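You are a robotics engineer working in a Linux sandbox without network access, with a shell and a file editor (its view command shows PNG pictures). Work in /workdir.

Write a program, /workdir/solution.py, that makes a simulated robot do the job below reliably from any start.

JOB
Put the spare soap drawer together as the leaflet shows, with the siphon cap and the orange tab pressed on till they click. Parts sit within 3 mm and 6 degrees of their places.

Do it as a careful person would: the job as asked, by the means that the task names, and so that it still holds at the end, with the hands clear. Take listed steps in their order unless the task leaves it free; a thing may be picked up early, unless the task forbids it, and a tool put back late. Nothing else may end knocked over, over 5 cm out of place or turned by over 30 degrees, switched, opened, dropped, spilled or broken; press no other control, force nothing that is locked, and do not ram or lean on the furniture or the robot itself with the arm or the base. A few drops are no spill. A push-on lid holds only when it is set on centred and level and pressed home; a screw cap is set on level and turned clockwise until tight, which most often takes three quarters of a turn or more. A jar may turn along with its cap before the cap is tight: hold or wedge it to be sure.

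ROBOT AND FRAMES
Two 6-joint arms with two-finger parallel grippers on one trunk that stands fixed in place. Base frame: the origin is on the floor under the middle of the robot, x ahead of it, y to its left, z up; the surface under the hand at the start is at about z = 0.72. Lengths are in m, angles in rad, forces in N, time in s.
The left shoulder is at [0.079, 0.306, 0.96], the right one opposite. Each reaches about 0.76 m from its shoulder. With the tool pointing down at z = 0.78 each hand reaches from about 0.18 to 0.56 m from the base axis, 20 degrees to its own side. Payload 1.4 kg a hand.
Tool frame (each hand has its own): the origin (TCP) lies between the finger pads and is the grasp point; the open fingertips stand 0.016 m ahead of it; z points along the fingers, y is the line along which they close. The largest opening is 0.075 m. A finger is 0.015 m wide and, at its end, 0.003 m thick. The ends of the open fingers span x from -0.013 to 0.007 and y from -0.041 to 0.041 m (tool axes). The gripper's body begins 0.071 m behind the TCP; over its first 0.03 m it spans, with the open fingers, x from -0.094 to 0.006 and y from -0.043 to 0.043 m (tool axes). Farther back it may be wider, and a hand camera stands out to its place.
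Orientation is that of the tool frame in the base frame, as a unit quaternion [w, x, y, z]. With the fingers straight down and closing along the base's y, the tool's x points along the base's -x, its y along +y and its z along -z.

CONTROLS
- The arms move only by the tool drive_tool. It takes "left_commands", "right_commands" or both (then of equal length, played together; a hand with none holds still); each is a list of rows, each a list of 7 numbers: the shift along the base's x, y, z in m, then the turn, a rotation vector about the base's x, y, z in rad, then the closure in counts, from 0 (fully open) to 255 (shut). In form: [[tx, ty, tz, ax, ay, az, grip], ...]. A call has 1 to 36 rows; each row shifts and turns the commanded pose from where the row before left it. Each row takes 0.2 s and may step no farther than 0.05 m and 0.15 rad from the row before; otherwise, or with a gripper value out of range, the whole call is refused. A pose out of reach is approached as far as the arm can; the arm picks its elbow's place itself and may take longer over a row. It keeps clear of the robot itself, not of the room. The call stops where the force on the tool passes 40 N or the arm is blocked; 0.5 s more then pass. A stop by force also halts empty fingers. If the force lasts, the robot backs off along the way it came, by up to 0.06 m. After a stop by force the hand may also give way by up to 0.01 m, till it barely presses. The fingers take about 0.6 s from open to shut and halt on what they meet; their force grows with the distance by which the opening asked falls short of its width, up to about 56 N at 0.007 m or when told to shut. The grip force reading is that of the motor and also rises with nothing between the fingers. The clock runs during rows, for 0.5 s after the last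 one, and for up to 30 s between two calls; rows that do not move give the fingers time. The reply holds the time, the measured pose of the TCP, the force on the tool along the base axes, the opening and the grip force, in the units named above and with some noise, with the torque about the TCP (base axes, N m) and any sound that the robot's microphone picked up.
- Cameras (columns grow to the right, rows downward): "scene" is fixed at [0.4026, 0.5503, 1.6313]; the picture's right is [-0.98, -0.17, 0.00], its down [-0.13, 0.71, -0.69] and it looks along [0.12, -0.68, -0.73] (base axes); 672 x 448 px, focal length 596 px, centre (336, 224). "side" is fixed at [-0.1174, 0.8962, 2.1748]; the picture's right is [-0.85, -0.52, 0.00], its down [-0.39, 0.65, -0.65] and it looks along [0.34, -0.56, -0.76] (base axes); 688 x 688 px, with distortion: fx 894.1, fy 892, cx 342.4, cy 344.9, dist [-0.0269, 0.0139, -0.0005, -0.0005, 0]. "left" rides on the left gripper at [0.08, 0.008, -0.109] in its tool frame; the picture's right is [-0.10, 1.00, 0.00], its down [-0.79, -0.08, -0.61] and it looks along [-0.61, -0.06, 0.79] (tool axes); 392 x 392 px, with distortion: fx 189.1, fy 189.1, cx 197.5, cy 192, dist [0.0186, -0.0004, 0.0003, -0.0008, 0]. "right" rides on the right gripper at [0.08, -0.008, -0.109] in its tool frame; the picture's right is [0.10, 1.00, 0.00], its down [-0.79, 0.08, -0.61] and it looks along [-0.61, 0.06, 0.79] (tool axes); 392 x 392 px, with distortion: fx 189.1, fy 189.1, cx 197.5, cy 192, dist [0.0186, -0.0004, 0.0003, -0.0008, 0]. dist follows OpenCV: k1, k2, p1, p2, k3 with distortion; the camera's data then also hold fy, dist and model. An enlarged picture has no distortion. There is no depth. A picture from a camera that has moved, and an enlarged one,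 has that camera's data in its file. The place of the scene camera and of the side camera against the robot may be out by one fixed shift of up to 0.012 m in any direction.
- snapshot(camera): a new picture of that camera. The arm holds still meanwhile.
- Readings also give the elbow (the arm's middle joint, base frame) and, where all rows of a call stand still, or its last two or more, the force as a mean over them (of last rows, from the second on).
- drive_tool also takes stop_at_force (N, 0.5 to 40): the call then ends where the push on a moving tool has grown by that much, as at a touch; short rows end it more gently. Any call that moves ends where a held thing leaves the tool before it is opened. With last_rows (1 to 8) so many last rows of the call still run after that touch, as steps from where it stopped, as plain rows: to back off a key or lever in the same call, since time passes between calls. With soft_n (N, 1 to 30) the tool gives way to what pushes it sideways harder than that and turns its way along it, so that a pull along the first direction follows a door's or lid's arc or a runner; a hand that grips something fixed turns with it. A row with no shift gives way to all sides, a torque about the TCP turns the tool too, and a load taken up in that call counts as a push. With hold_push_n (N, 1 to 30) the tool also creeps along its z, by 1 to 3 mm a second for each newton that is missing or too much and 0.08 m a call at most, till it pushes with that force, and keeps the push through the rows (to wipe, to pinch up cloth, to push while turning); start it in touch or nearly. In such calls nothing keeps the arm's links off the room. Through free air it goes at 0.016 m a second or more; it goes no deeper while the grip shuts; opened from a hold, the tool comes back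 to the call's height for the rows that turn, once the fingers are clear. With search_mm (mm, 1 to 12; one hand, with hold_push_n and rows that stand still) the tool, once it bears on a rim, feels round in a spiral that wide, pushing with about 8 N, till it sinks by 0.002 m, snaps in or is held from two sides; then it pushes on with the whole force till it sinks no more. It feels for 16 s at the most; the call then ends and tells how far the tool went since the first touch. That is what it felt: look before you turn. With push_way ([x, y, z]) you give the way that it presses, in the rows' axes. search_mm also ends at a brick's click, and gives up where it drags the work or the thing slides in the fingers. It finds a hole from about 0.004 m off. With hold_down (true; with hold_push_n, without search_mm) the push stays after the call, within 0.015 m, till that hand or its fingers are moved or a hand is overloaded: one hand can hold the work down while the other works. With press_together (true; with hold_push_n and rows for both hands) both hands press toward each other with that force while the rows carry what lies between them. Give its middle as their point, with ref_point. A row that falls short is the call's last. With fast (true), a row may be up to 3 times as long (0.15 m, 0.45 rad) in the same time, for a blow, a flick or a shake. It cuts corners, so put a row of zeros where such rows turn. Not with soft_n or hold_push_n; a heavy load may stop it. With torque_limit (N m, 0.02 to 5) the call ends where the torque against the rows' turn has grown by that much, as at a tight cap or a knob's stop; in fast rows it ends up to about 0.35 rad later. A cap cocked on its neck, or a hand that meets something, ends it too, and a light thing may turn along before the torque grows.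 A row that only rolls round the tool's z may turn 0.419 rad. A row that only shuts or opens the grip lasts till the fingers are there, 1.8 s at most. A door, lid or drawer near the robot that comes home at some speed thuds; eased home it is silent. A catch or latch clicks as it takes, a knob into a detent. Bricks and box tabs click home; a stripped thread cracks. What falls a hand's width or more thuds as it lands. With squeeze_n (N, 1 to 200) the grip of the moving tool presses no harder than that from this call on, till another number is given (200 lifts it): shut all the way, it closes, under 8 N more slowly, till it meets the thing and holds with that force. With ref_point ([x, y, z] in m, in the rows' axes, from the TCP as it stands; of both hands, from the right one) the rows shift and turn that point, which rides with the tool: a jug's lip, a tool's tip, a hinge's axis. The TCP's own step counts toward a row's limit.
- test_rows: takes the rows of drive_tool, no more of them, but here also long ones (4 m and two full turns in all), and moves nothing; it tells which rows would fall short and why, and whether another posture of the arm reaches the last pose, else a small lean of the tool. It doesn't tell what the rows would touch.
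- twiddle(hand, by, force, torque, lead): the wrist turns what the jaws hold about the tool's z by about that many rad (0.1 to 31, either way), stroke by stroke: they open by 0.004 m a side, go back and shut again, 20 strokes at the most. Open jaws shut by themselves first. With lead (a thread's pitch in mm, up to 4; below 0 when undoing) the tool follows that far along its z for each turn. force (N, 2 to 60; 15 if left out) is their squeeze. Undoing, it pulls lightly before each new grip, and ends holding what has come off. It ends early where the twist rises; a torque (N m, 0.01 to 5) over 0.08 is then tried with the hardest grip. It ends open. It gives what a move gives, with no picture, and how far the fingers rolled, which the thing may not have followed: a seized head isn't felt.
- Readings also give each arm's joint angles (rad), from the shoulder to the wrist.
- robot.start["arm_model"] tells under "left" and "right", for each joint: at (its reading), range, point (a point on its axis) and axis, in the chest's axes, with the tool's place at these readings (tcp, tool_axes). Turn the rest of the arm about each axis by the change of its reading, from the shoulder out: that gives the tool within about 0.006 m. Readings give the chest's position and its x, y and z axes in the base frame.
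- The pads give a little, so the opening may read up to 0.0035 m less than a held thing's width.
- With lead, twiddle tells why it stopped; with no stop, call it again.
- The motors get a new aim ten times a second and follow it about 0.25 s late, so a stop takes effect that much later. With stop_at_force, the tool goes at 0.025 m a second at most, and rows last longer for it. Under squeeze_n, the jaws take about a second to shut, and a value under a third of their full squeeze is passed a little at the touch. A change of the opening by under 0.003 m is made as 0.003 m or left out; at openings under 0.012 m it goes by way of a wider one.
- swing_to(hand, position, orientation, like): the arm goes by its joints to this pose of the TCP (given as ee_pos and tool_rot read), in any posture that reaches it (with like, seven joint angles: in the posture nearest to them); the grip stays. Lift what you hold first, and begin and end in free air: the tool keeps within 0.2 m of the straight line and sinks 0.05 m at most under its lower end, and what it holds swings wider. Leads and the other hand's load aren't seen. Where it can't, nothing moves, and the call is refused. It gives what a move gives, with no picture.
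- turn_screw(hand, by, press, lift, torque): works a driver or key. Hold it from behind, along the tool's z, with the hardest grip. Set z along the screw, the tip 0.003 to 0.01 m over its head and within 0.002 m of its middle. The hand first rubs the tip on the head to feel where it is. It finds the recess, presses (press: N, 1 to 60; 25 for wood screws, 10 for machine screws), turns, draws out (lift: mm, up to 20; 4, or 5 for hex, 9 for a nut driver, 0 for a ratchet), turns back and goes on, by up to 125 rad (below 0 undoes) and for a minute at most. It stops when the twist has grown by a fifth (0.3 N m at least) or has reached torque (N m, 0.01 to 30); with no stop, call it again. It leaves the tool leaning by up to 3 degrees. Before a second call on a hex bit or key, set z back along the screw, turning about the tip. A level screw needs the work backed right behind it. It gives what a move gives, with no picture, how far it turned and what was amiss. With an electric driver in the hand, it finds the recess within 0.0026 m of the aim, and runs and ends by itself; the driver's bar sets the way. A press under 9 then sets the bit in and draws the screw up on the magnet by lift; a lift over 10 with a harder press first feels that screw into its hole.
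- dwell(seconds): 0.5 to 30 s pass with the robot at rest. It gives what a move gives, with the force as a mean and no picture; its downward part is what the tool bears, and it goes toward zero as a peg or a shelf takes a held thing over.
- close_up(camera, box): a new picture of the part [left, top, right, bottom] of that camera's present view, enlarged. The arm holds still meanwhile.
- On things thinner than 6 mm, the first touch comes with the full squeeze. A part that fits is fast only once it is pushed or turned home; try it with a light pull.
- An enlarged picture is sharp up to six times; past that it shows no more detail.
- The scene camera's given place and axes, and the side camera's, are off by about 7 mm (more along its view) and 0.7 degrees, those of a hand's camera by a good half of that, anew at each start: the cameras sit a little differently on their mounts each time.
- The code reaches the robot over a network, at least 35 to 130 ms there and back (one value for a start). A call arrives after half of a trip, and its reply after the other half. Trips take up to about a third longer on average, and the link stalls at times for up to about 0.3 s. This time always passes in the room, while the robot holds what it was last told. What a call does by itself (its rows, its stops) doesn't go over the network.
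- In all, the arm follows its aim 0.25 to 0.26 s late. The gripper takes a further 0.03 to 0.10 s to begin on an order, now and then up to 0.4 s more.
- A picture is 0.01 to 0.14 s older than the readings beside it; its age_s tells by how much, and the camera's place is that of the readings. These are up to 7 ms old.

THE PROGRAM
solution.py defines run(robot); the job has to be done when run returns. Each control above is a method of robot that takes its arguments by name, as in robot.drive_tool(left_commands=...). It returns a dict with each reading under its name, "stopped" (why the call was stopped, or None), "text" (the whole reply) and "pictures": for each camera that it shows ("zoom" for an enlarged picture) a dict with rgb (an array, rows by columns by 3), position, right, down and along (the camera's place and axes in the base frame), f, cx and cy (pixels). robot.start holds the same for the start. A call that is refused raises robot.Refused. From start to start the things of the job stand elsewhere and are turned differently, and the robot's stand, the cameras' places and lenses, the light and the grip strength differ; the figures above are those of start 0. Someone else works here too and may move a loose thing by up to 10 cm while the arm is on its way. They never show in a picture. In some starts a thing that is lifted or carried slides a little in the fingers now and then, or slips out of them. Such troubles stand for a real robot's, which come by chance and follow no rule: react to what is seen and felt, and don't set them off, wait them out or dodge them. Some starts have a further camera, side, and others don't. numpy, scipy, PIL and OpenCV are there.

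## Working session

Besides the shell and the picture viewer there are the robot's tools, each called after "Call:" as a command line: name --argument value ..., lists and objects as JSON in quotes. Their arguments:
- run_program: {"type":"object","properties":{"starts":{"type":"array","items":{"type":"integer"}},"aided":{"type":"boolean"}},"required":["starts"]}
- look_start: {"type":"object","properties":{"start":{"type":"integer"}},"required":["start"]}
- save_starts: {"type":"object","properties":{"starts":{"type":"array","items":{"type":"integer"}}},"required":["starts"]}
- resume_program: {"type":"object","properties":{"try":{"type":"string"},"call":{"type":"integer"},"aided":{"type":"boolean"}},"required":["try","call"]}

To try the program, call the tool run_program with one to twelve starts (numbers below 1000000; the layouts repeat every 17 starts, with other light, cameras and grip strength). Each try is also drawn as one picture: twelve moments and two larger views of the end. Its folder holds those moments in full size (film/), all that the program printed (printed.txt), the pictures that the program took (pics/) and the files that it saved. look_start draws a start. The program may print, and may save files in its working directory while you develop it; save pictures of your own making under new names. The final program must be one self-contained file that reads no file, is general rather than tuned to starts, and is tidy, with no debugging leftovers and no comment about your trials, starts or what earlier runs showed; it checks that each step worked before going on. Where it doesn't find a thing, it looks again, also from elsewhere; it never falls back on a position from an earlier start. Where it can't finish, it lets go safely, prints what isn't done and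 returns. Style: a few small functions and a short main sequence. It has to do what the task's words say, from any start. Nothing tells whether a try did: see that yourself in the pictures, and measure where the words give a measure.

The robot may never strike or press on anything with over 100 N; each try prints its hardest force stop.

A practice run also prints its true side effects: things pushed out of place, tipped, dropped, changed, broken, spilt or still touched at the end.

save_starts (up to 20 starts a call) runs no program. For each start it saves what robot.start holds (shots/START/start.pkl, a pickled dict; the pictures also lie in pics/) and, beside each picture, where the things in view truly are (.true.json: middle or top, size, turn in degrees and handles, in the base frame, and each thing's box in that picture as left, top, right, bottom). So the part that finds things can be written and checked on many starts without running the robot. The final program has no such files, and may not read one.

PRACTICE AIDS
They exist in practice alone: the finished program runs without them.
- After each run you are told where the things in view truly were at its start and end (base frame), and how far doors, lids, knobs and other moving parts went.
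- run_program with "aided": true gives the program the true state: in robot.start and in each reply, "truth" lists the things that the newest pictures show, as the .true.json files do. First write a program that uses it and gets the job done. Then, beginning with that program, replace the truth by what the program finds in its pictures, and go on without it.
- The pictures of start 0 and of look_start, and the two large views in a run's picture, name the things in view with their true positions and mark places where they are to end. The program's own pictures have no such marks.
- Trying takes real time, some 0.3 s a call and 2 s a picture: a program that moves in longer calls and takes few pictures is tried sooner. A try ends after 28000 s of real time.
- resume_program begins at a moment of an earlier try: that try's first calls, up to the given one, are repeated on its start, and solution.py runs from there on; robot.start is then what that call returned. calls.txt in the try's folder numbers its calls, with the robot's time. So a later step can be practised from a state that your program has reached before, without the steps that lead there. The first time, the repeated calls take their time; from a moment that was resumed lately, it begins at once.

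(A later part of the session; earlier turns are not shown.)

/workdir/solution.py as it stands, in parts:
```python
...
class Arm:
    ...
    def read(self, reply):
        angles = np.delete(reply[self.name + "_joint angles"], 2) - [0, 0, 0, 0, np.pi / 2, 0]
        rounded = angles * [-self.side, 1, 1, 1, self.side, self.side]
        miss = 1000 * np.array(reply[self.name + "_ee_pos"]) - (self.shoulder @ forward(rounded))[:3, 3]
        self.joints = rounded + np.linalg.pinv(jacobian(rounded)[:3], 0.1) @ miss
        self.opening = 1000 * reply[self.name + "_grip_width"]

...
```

Call:
run_program --starts '[446,447,448,449,450,455,456,459,460,461,462,477]'

```text
start 446: the program ran to its end; ended at 1493 s after 689 calls; force stops 0; side effects: none; picture: runs/046_start446/film.png
truly, at the start (base frame, m): liquid gate middle [0.347, 0.318, 0.759], turned 9.0 degrees; powder sieve middle [0.295, 0.393, 0.76], turned -63.0 degrees; softener cup middle [0.554, -0.282, 0.757], turned -163.0 degrees; softener grid middle [0.438, -0.281, 0.74], turned 136.0 degrees; drawer front panel middle [0.525, 0.363, 0.763], turned 82.0 degrees; siphon cap middle [0.594, -0.164, 0.737], turned -7.0 degrees; release tab middle [0.537, -0.031, 0.736], turned 36.0 degrees; soap drawer board middle [0.489, 0.117, 0.732], turned -81.0 degrees; soap drawer body middle [0.548, 0.126, 0.758], turned -81.0 degrees
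truly, at the end (base frame, m): liquid gate middle [0.56, 0.178, 0.763], turned -81.0 degrees; powder sieve middle [0.621, 0.081, 0.764], turned -81.0 degrees; softener cup middle [0.519, 0.115, 0.761], turned -81.0 degrees; softener grid middle [0.519, 0.115, 0.795], turned 99.0 degrees; drawer front panel middle [0.456, 0.112, 0.765], turned -81.0 degrees; release tab middle [0.61, 0.129, 0.786], turned 99.0 degrees; soap drawer board middle [0.489, 0.117, 0.732], turned -81.0 degrees; soap drawer body middle [0.548, 0.126, 0.758], turned -81.0 degrees
Trying again: the part slipped out of the fingers.
Trying again: the part slipped out of the fingers.
Trying again: the tab is not where it was.

start 447: the program ran to its end; ended at 1522 s after 688 calls; force stops 0; side effects: none; picture: runs/046_start447/film.png
truly, at the start (base frame, m): liquid gate middle [0.459, 0.148, 0.759], turned 13.0 degrees; powder sieve middle [0.506, 0.03, 0.76], turned -54.0 degrees; softener cup middle [0.454, -0.053, 0.757], turned -169.0 degrees; softener grid middle [0.541, -0.409, 0.74], turned 154.0 degrees; drawer front panel middle [0.542, 0.238, 0.763], turned -77.0 degrees; siphon cap middle [0.743, -0.269, 0.737], turned 51.0 degrees; release tab middle [0.617, -0.16, 0.736], turned 64.0 degrees
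truly, at the end (base frame, m): liquid gate middle [0.672, 0.023, 0.764], turned -76.0 degrees; powder sieve middle [0.743, -0.068, 0.765], turned -76.0 degrees; softener cup middle [0.638, -0.043, 0.762], turned -76.0 degrees; softener grid middle [0.638, -0.043, 0.796], turned 104.0 degrees; drawer front panel middle [0.574, -0.053, 0.767], turned -76.0 degrees; release tab middle [0.726, -0.021, 0.786], turned -76.0 degrees

start 448: the program ran to its end; ended at 1090 s after 499 calls; force stops 0; side effects: none; picture: runs/046_start448/film.png
truly, at the start (base frame, m): liquid gate middle [0.387, 0.181, 0.759], turned -7.0 degrees; powder sieve middle [0.539, 0.091, 0.76], turned -51.0 degrees; softener cup middle [0.43, -0.404, 0.757], turned -36.0 degrees; softener grid middle [0.262, -0.397, 0.74], turned -174.0 degrees; drawer front panel middle [0.566, 0.231, 0.763], turned 102.0 degrees; siphon cap middle [0.374, -0.14, 0.737], turned -40.0 degrees; release tab middle [0.287, -0.07, 0.734], turned 66.0 degrees; soap drawer board middle [0.468, -0.052, 0.732], turned -97.0 degrees; soap drawer body middle [0.528, -0.059, 0.758], turned -97.0 degrees
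truly, at the end (base frame, m): liquid gate middle [0.553, -0.013, 0.763], turned -97.0 degrees; powder sieve middle [0.586, -0.124, 0.764], turned -97.0 degrees; softener cup middle [0.497, -0.063, 0.761], turned -97.0 degrees; softener grid middle [0.496, -0.063, 0.795], turned -97.0 degrees; drawer front panel middle [0.435, -0.048, 0.765], turned -97.0 degrees; release tab middle [0.588, -0.074, 0.786], turned -97.0 degrees; soap drawer board middle [0.468, -0.052, 0.732], turned -97.0 degrees

start 449: the program ran to its end; ended at 1614 s after 721 calls; force stops 0; side effects: none; picture: runs/046_start449/film.png
truly, at the start (base frame, m): liquid gate middle [0.413, 0.263, 0.759], turned 9.0 degrees; powder sieve middle [0.452, 0.143, 0.76], turned 84.0 degrees; softener cup middle [0.522, -0.299, 0.757], turned -148.0 degrees; softener grid middle [0.438, -0.06, 0.74], turned -142.0 degrees; drawer front panel middle [0.584, 0.273, 0.763], turned -106.0 degrees; siphon cap middle [0.466, 0.034, 0.737], turned -160.0 degrees; release tab middle [0.593, -0.191, 0.736], turned 52.0 degrees; soap drawer board middle [0.557, 0.064, 0.732], turned -81.0 degrees; soap drawer body middle [0.617, 0.074, 0.758], turned -81.0 degrees
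truly, at the end (base frame, m): liquid gate middle [0.617, 0.126, 0.764], turned 100.0 degrees; powder sieve middle [0.682, 0.03, 0.765], turned 100.0 degrees; softener cup middle [0.578, 0.062, 0.762], turned -80.0 degrees; softener grid middle [0.578, 0.062, 0.796], turned -80.0 degrees; drawer front panel middle [0.515, 0.058, 0.767], turned -80.0 degrees; release tab middle [0.669, 0.078, 0.786], turned 100.0 degrees
Trying again: the part slipped out of the fingers.

start 450: the program ran to its end; ended at 1182 s after 560 calls; force stops 0; side effects: none; picture: runs/046_start450/film.png
truly, at the start (base frame, m): liquid gate middle [0.46, 0.171, 0.759], turned -5.0 degrees; powder sieve middle [0.635, 0.273, 0.76], turned -141.0 degrees; softener cup middle [0.452, -0.299, 0.757], turned 118.0 degrees; softener grid middle [0.553, -0.339, 0.74], turned -14.0 degrees; drawer front panel middle [0.647, 0.144, 0.763], turned 177.0 degrees; siphon cap middle [0.372, -0.458, 0.737], turned -104.0 degrees; release tab middle [0.426, -0.071, 0.736], turned -20.0 degrees
truly, at the end (base frame, m): liquid gate middle [0.635, -0.014, 0.763], turned -94.0 degrees; powder sieve middle [0.673, -0.123, 0.764], turned -95.0 degrees; softener cup middle [0.582, -0.066, 0.761], turned -94.0 degrees; softener grid middle [0.582, -0.066, 0.795], turned -94.0 degrees; drawer front panel middle [0.519, -0.054, 0.765], turned -94.0 degrees; release tab middle [0.673, -0.073, 0.786], turned -94.0 degrees

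start 455: the program ran to its end; ended at 1097 s after 522 calls; force stops 0; side effects: none; picture: runs/046_start455/film.png
truly, at the start (base frame, m): liquid gate middle [0.519, 0.142, 0.759], turned -12.0 degrees; powder sieve middle [0.503, 0.013, 0.76], turned -113.0 degrees; softener cup middle [0.472, -0.232, 0.757], turned -175.0 degrees; softener grid middle [0.511, -0.457, 0.74], turned 92.0 degrees; drawer front panel middle [0.554, 0.298, 0.763], turned 18.0 degrees; siphon cap middle [0.551, 0.053, 0.737], turned 162.0 degrees; release tab middle [0.426, -0.076, 0.736], turned -98.0 degrees; soap drawer board middle [0.582, -0.096, 0.732], turned -102.0 degrees; soap drawer body middle [0.641, -0.109, 0.758], turned -102.0 degrees
truly, at the end (base frame, m): liquid gate middle [0.67, -0.064, 0.763], turned -102.0 degrees; powder sieve middle [0.694, -0.178, 0.764], turned -102.0 degrees; softener cup middle [0.609, -0.109, 0.761], turned -102.0 degrees; softener grid middle [0.609, -0.109, 0.795], turned 78.0 degrees; drawer front panel middle [0.549, -0.09, 0.765], turned -102.0 degrees; release tab middle [0.699, -0.128, 0.786], turned -101.0 degrees

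start 456: the program ran to its end; ended at 1188 s after 561 calls; force stops 0; side effects: none; picture: runs/046_start456/film.png
truly, at the start (base frame, m): liquid gate middle [0.497, 0.073, 0.759], turned -4.0 degrees; powder sieve middle [0.455, -0.045, 0.76], turned 117.0 degrees; softener cup middle [0.577, -0.447, 0.757], turned -98.0 degrees; softener grid middle [0.594, -0.378, 0.74], turned 86.0 degrees; drawer front panel middle [0.517, 0.219, 0.763], turned -165.0 degrees; siphon cap middle [0.628, -0.323, 0.737], turned 24.0 degrees; release tab middle [0.399, -0.372, 0.734], turned -124.0 degrees
truly, at the end (base frame, m): liquid gate middle [0.675, -0.11, 0.763], turned -94.0 degrees; powder sieve middle [0.715, -0.218, 0.764], turned 87.0 degrees; softener cup middle [0.622, -0.162, 0.761], turned -94.0 degrees; softener grid middle [0.622, -0.162, 0.795], turned 86.0 degrees; drawer front panel middle [0.559, -0.151, 0.765], turned -94.0 degrees; release tab middle [0.713, -0.169, 0.786], turned -94.0 degrees

start 459: the program ran to its end; ended at 1163 s after 541 calls; force stops 0; side effects: none; picture: runs/046_start459/film.png
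truly, at the start (base frame, m): liquid gate middle [0.496, 0.041, 0.759], turned -13.0 degrees; powder sieve middle [0.622, 0.008, 0.76], turned -51.0 degrees; softener cup middle [0.536, -0.501, 0.757], turned -158.0 degrees; softener grid middle [0.398, -0.499, 0.74], turned 130.0 degrees; drawer front panel middle [0.671, 0.129, 0.763], turned 162.0 degrees; siphon cap middle [0.548, -0.398, 0.737], turned 24.0 degrees; release tab middle [0.505, -0.331, 0.736], turned -41.0 degrees; soap drawer board middle [0.555, -0.198, 0.732], turned -103.0 degrees; soap drawer body middle [0.614, -0.211, 0.758], turned -103.0 degrees
truly, at the end (base frame, m): liquid gate middle [0.644, -0.167, 0.763], turned -103.0 degrees; powder sieve middle [0.666, -0.28, 0.764], turned -103.0 degrees; softener cup middle [0.583, -0.211, 0.761], turned -103.0 degrees; softener grid middle [0.582, -0.211, 0.795], turned 77.0 degrees; drawer front panel middle [0.523, -0.191, 0.765], turned -103.0 degrees; release tab middle [0.672, -0.231, 0.786], turned -102.0 degrees; soap drawer board middle [0.555, -0.198, 0.732], turned -103.0 degrees

start 460: the program ran to its end; ended at 2099 s after 917 calls; force stops 0; side effects: none; picture: runs/046_start460/film.png
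truly, at the start (base frame, m): liquid gate middle [0.495, 0.229, 0.759], turned 5.0 degrees; powder sieve middle [0.592, 0.152, 0.76], turned -20.0 degrees; softener cup middle [0.523, -0.101, 0.757], turned -70.0 degrees; softener grid middle [0.544, -0.372, 0.74], turned -125.0 degrees; drawer front panel middle [0.479, 0.118, 0.763], turned -69.0 degrees; siphon cap middle [0.446, -0.013, 0.733], turned 133.0 degrees; release tab middle [0.508, -0.282, 0.736], turned -140.0 degrees; door middle [-0.107, -0.692, 0.999], turned to 0.0 degrees (shut 0.0, open 100.0)
truly, at the end (base frame, m): liquid gate middle [0.693, 0.075, 0.764], turned 94.0 degrees; powder sieve middle [0.746, -0.028, 0.765], turned -86.0 degrees; softener cup middle [0.647, 0.016, 0.762], turned -86.0 degrees; softener grid middle [0.648, 0.016, 0.796], turned -86.0 degrees; drawer front panel middle [0.583, 0.018, 0.767], turned -86.0 degrees; release tab middle [0.739, 0.022, 0.786], turned -86.0 degrees
truly, parts that move: door turns from 0 (shut) to 100 (open) degrees: 0 at the start, 0 to 0 on the way, 0 at the end
Trying again: the tab has swung in the fingers.
Trying again: the part slipped out of the fingers.

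start 461: the program ran to its end; ended at 1312 s after 574 calls; force stops 0; side effects: none; picture: runs/046_start461/film.png
truly, at the start (base frame, m): liquid gate middle [0.456, 0.194, 0.759], turned -11.0 degrees; powder sieve middle [0.657, 0.25, 0.76], turned 99.0 degrees; softener cup middle [0.528, -0.263, 0.757], turned -5.0 degrees; softener grid middle [0.38, -0.42, 0.74], turned -88.0 degrees; drawer front panel middle [0.616, 0.077, 0.763], turned -176.0 degrees; siphon cap middle [0.467, -0.193, 0.737], turned 63.0 degrees; release tab middle [0.335, -0.158, 0.736], turned 93.0 degrees; soap drawer board middle [0.521, -0.043, 0.732], turned -101.0 degrees; soap drawer body middle [0.58, -0.055, 0.758], turned -101.0 degrees
truly, at the end (base frame, m): liquid gate middle [0.609, -0.01, 0.763], turned -101.0 degrees; powder sieve middle [0.634, -0.123, 0.764], turned 79.0 degrees; softener cup middle [0.549, -0.056, 0.761], turned -101.0 degrees; softener grid middle [0.548, -0.056, 0.795], turned -101.0 degrees; drawer front panel middle [0.488, -0.037, 0.765], turned -101.0 degrees; release tab middle [0.639, -0.073, 0.786], turned 79.0 degrees

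start 462: the program ran to its end; ended at 1129 s after 501 calls; force stops 0; side effects: none; picture: runs/046_start462/film.png
truly, at the start (base frame, m): liquid gate middle [0.34, 0.218, 0.759], turned 3.0 degrees; powder sieve middle [0.275, 0.325, 0.76], turned -174.0 degrees; softener cup middle [0.429, -0.156, 0.757], turned 32.0 degrees; softener grid middle [0.323, -0.338, 0.736], turned 96.0 degrees; drawer front panel middle [0.471, 0.258, 0.763], turned 78.0 degrees; siphon cap middle [0.44, -0.368, 0.737], turned 20.0 degrees; release tab middle [0.33, -0.089, 0.736], turned 159.0 degrees; soap drawer board middle [0.46, 0.004, 0.732], turned -87.0 degrees; soap drawer body middle [0.52, 0.007, 0.758], turned -87.0 degrees
truly, at the end (base frame, m): liquid gate middle [0.537, 0.057, 0.763], turned -87.0 degrees; powder sieve middle [0.589, -0.046, 0.764], turned -87.0 degrees; softener cup middle [0.49, -0.002, 0.761], turned -87.0 degrees; softener grid middle [0.49, -0.002, 0.795], turned -87.0 degrees; drawer front panel middle [0.427, 0.002, 0.765], turned -87.0 degrees; release tab middle [0.582, 0.003, 0.786], turned -87.0 degrees

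start 477: the program ran to its end; ended at 1859 s after 841 calls; force stops 0; side effects: none; picture: runs/046_start477/film.png
truly, at the start (base frame, m): liquid gate middle [0.495, 0.229, 0.759], turned 5.0 degrees; powder sieve middle [0.592, 0.152, 0.76], turned -20.0 degrees; softener cup middle [0.523, -0.101, 0.757], turned -70.0 degrees; softener grid middle [0.544, -0.372, 0.74], turned -125.0 degrees; drawer front panel middle [0.479, 0.118, 0.763], turned -69.0 degrees; siphon cap middle [0.446, -0.013, 0.733], turned 133.0 degrees; release tab middle [0.508, -0.282, 0.736], turned -140.0 degrees; soap drawer board middle [0.625, 0.02, 0.732], turned -85.0 degrees; soap drawer body middle [0.685, 0.026, 0.758], turned -85.0 degrees; door middle [-0.107, -0.692, 0.999], turned to 0.0 degrees (shut 0.0, open 100.0)
truly, at the end (base frame, m): liquid gate middle [0.694, 0.077, 0.764], turned 94.0 degrees; powder sieve middle [0.749, -0.025, 0.765], turned -86.0 degrees; softener cup middle [0.649, 0.018, 0.762], turned -86.0 degrees; softener grid middle [0.65, 0.018, 0.796], turned -86.0 degrees; drawer front panel middle [0.585, 0.019, 0.767], turned -86.0 degrees; release tab middle [0.74, 0.025, 0.786], turned -86.0 degrees
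truly, parts that move: door turns from 0 (shut) to 100 (open) degrees: 0 at the start, 0 to 0 on the way, 0 at the end
Trying again: the tab has swung in the fingers.
```

```bash
cd /workdir && python3 - <<'P'
src=open('/tmp/end.py').read()
import numpy as np
E={446:"560 178 763 -81;621 81 764 -81;519 115 761 -81;519 115 795 99;456 112 765 -81;610 129 786 99",
447:"672 23 764 -76;743 -68 765 -76;638 -43 762 -76;638 -43 796 104;574 -53 767 -76;726 -21 786 -76",
448:"553 -13 763 -97;586 -124 764 -97;497 -63 761 -97;496 -63 795 -97;435 -48 765 -97;588 -74 786 -97",
449:"617 126 764 100;682 30 765 100;578 62 762 -80;578 62 796 -80;515 58 767 -80;669 78 786 100",
450:"635 -14 763 -94;673 -123 764 -95;582 -66 761 -94;582 -66 795 -94;519 -54 765 -94;673 -73 786 -94",
455:"670 -64 763 -102;694 -178 764 -102;609 -109 761 -102;609 -109 795 78;549 -90 765 -102;699 -128 786 -101",
456:"675 -110 763 -94;715 -218 764 87;622 -162 761 -94;622 -162 795 86;559 -151 765 -94;713 -169 786 -94",
459:"644 -167 763 -103;666 -280 764 -103;583 -211 761 -103;582 -211 795 77;523 -191 765 -103;672 -231 786 -102",
460:"693 75 764 94;746 -28 765 -86;647 16 762 -86;648 16 796 -86;583 18 767 -86;739 22 786 -86",
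461:"609 -10 763 -101;634 -123 764 79;549 -56 761 -101;548 -56 795 -101;488 -37 765 -101;639 -73 786 79",
462:"537 57 763 -87;589 -46 764 -87;490 -2 761 -87;490 -2 795 -87;427 2 765 -87;582 3 786 -87",
477:"694 77 764 94;749 -25 765 -86;649 18 762 -86;650 18 796 -86;585 19 767 -86;740 25 786 -86"}
exec('N='+src.split('\nN=')[1])
P
python3 dev/capcheck.py 046; python3 - <<'P'
import cv2,glob,numpy as np
ims=[]
for d in sorted(glob.glob('/workdir/runs/046_start*')):
    i=cv2.resize(cv2.imread(sorted(glob.glob(d+'/film/*.png'))[-1]),(375,250),interpolation=cv2.INTER_AREA);cv2.putText(i,d[-3:],(4,16),0,.5,(0,255,255),1);ims.append(i)
cv2.imwrite('/workdir/m2.png',np.vstack([cv2.imread('/workdir/m1.png')]+[np.hstack(ims[k:k+4]) for k in (0,4,8)]))
P
cmp solution.py runs/046_start446/solution.py && echo same; grep -n -i -E "truth|open\(|pickle|imwrite|debug|todo" solution.py; grep -l "no click\|Stopped" runs/046*/printed.txt
```

```text
446 max xy miss 0.6 dz [0. 0. 0. 0. 0. 0.] max turn 0.3 body 547 126
447 max xy miss 1.0 dz [1. 1. 1. 1. 2. 0.] max turn 0.2 body 665 -30
448 max xy miss 0.9 dz [0. 0. 0. 0. 0. 0.] max turn 0.2 body 527 -60
449 max xy miss 0.6 dz [1. 1. 1. 1. 2. 0.] max turn 0.0 body 606 74
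450 max xy miss 0.4 dz [0. 0. 0. 0. 0. 0.] max turn 0.6 body 612 -62
455 max xy miss 1.0 dz [0. 0. 0. 0. 0. 0.] max turn 0.8 body 640 -109
456 max xy miss 0.8 dz [0. 0. 0. 0. 0. 0.] max turn 1.0 body 652 -158
459 max xy miss 0.9 dz [0. 0. 0. 0. 0. 0.] max turn 0.6 body 613 -211
460 max xy miss 0.9 dz [1. 1. 1. 1. 2. 0.] max turn 0.4 body 676 24
461 max xy miss 1.0 dz [0. 0. 0. 0. 0. 0.] max turn 0.1 body 579 -55
462 max xy miss 0.5 dz [0. 0. 0. 0. 0. 0.] max turn 0.1 body 519 6
477 max xy miss 1.0 dz [1. 1. 1. 1. 2. 0.] max turn 0.4 body 678 26
same
```

View /workdir/m2.png

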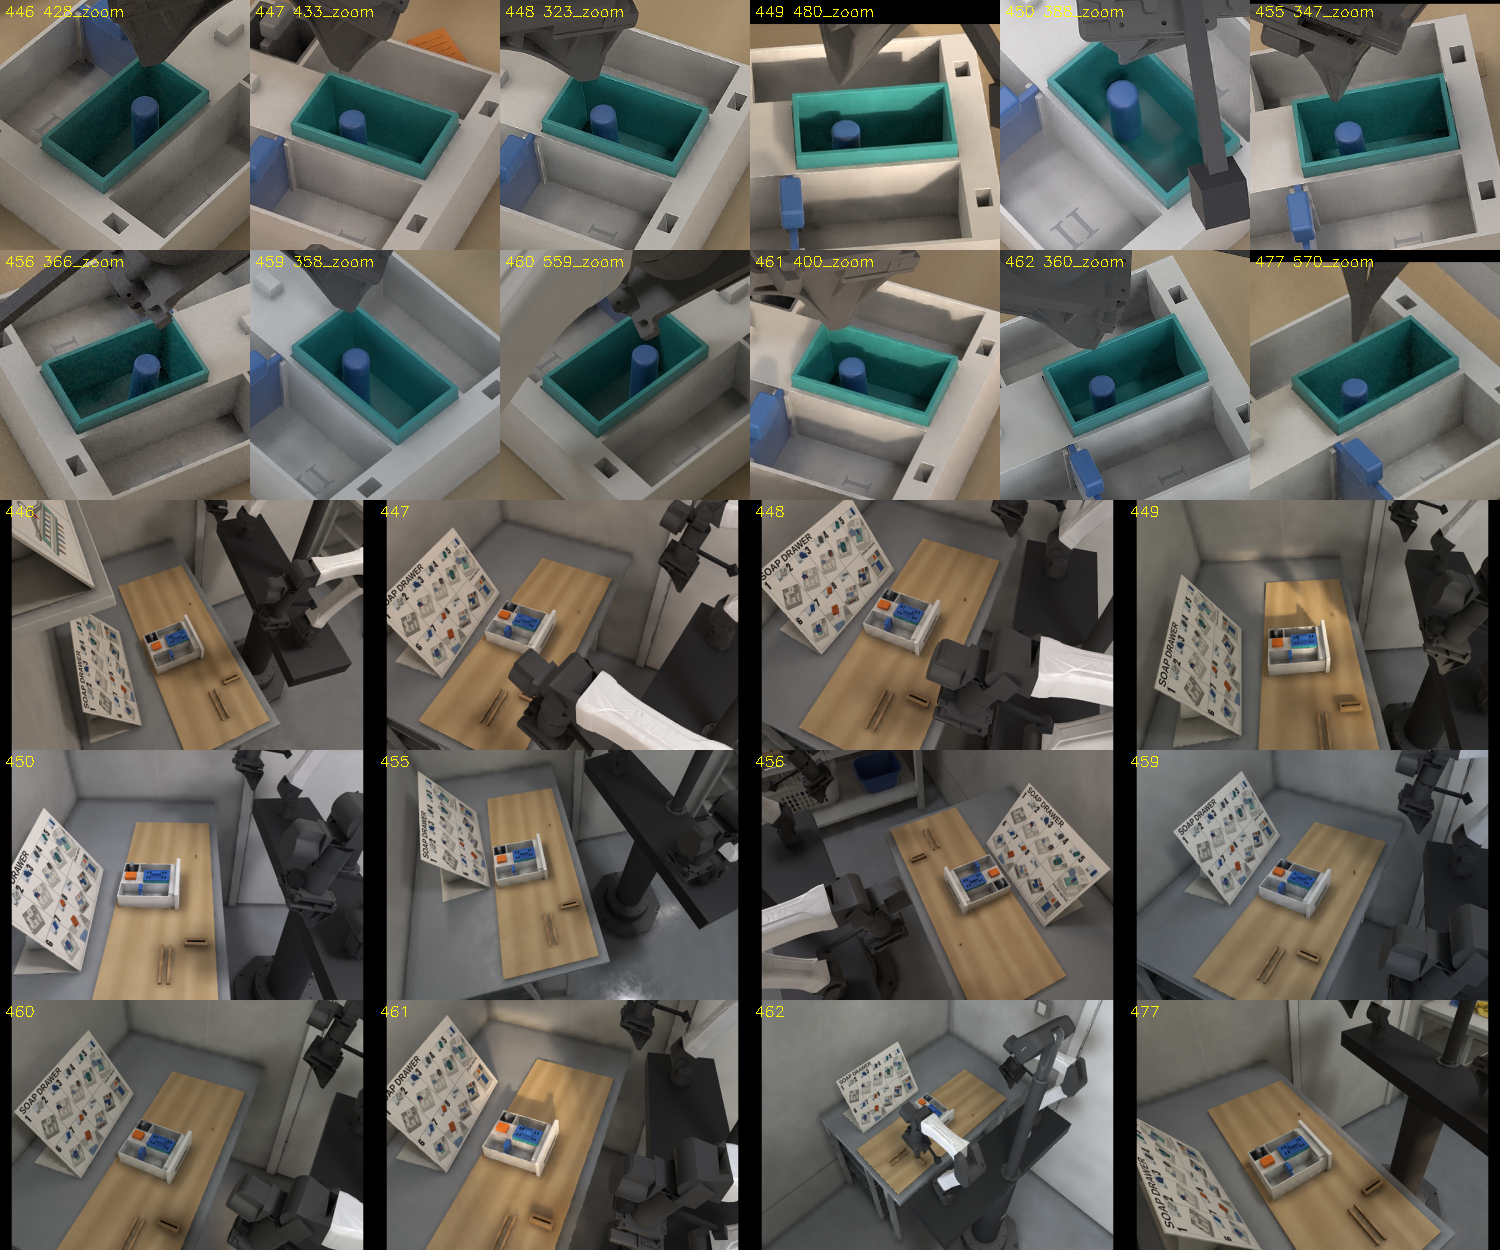

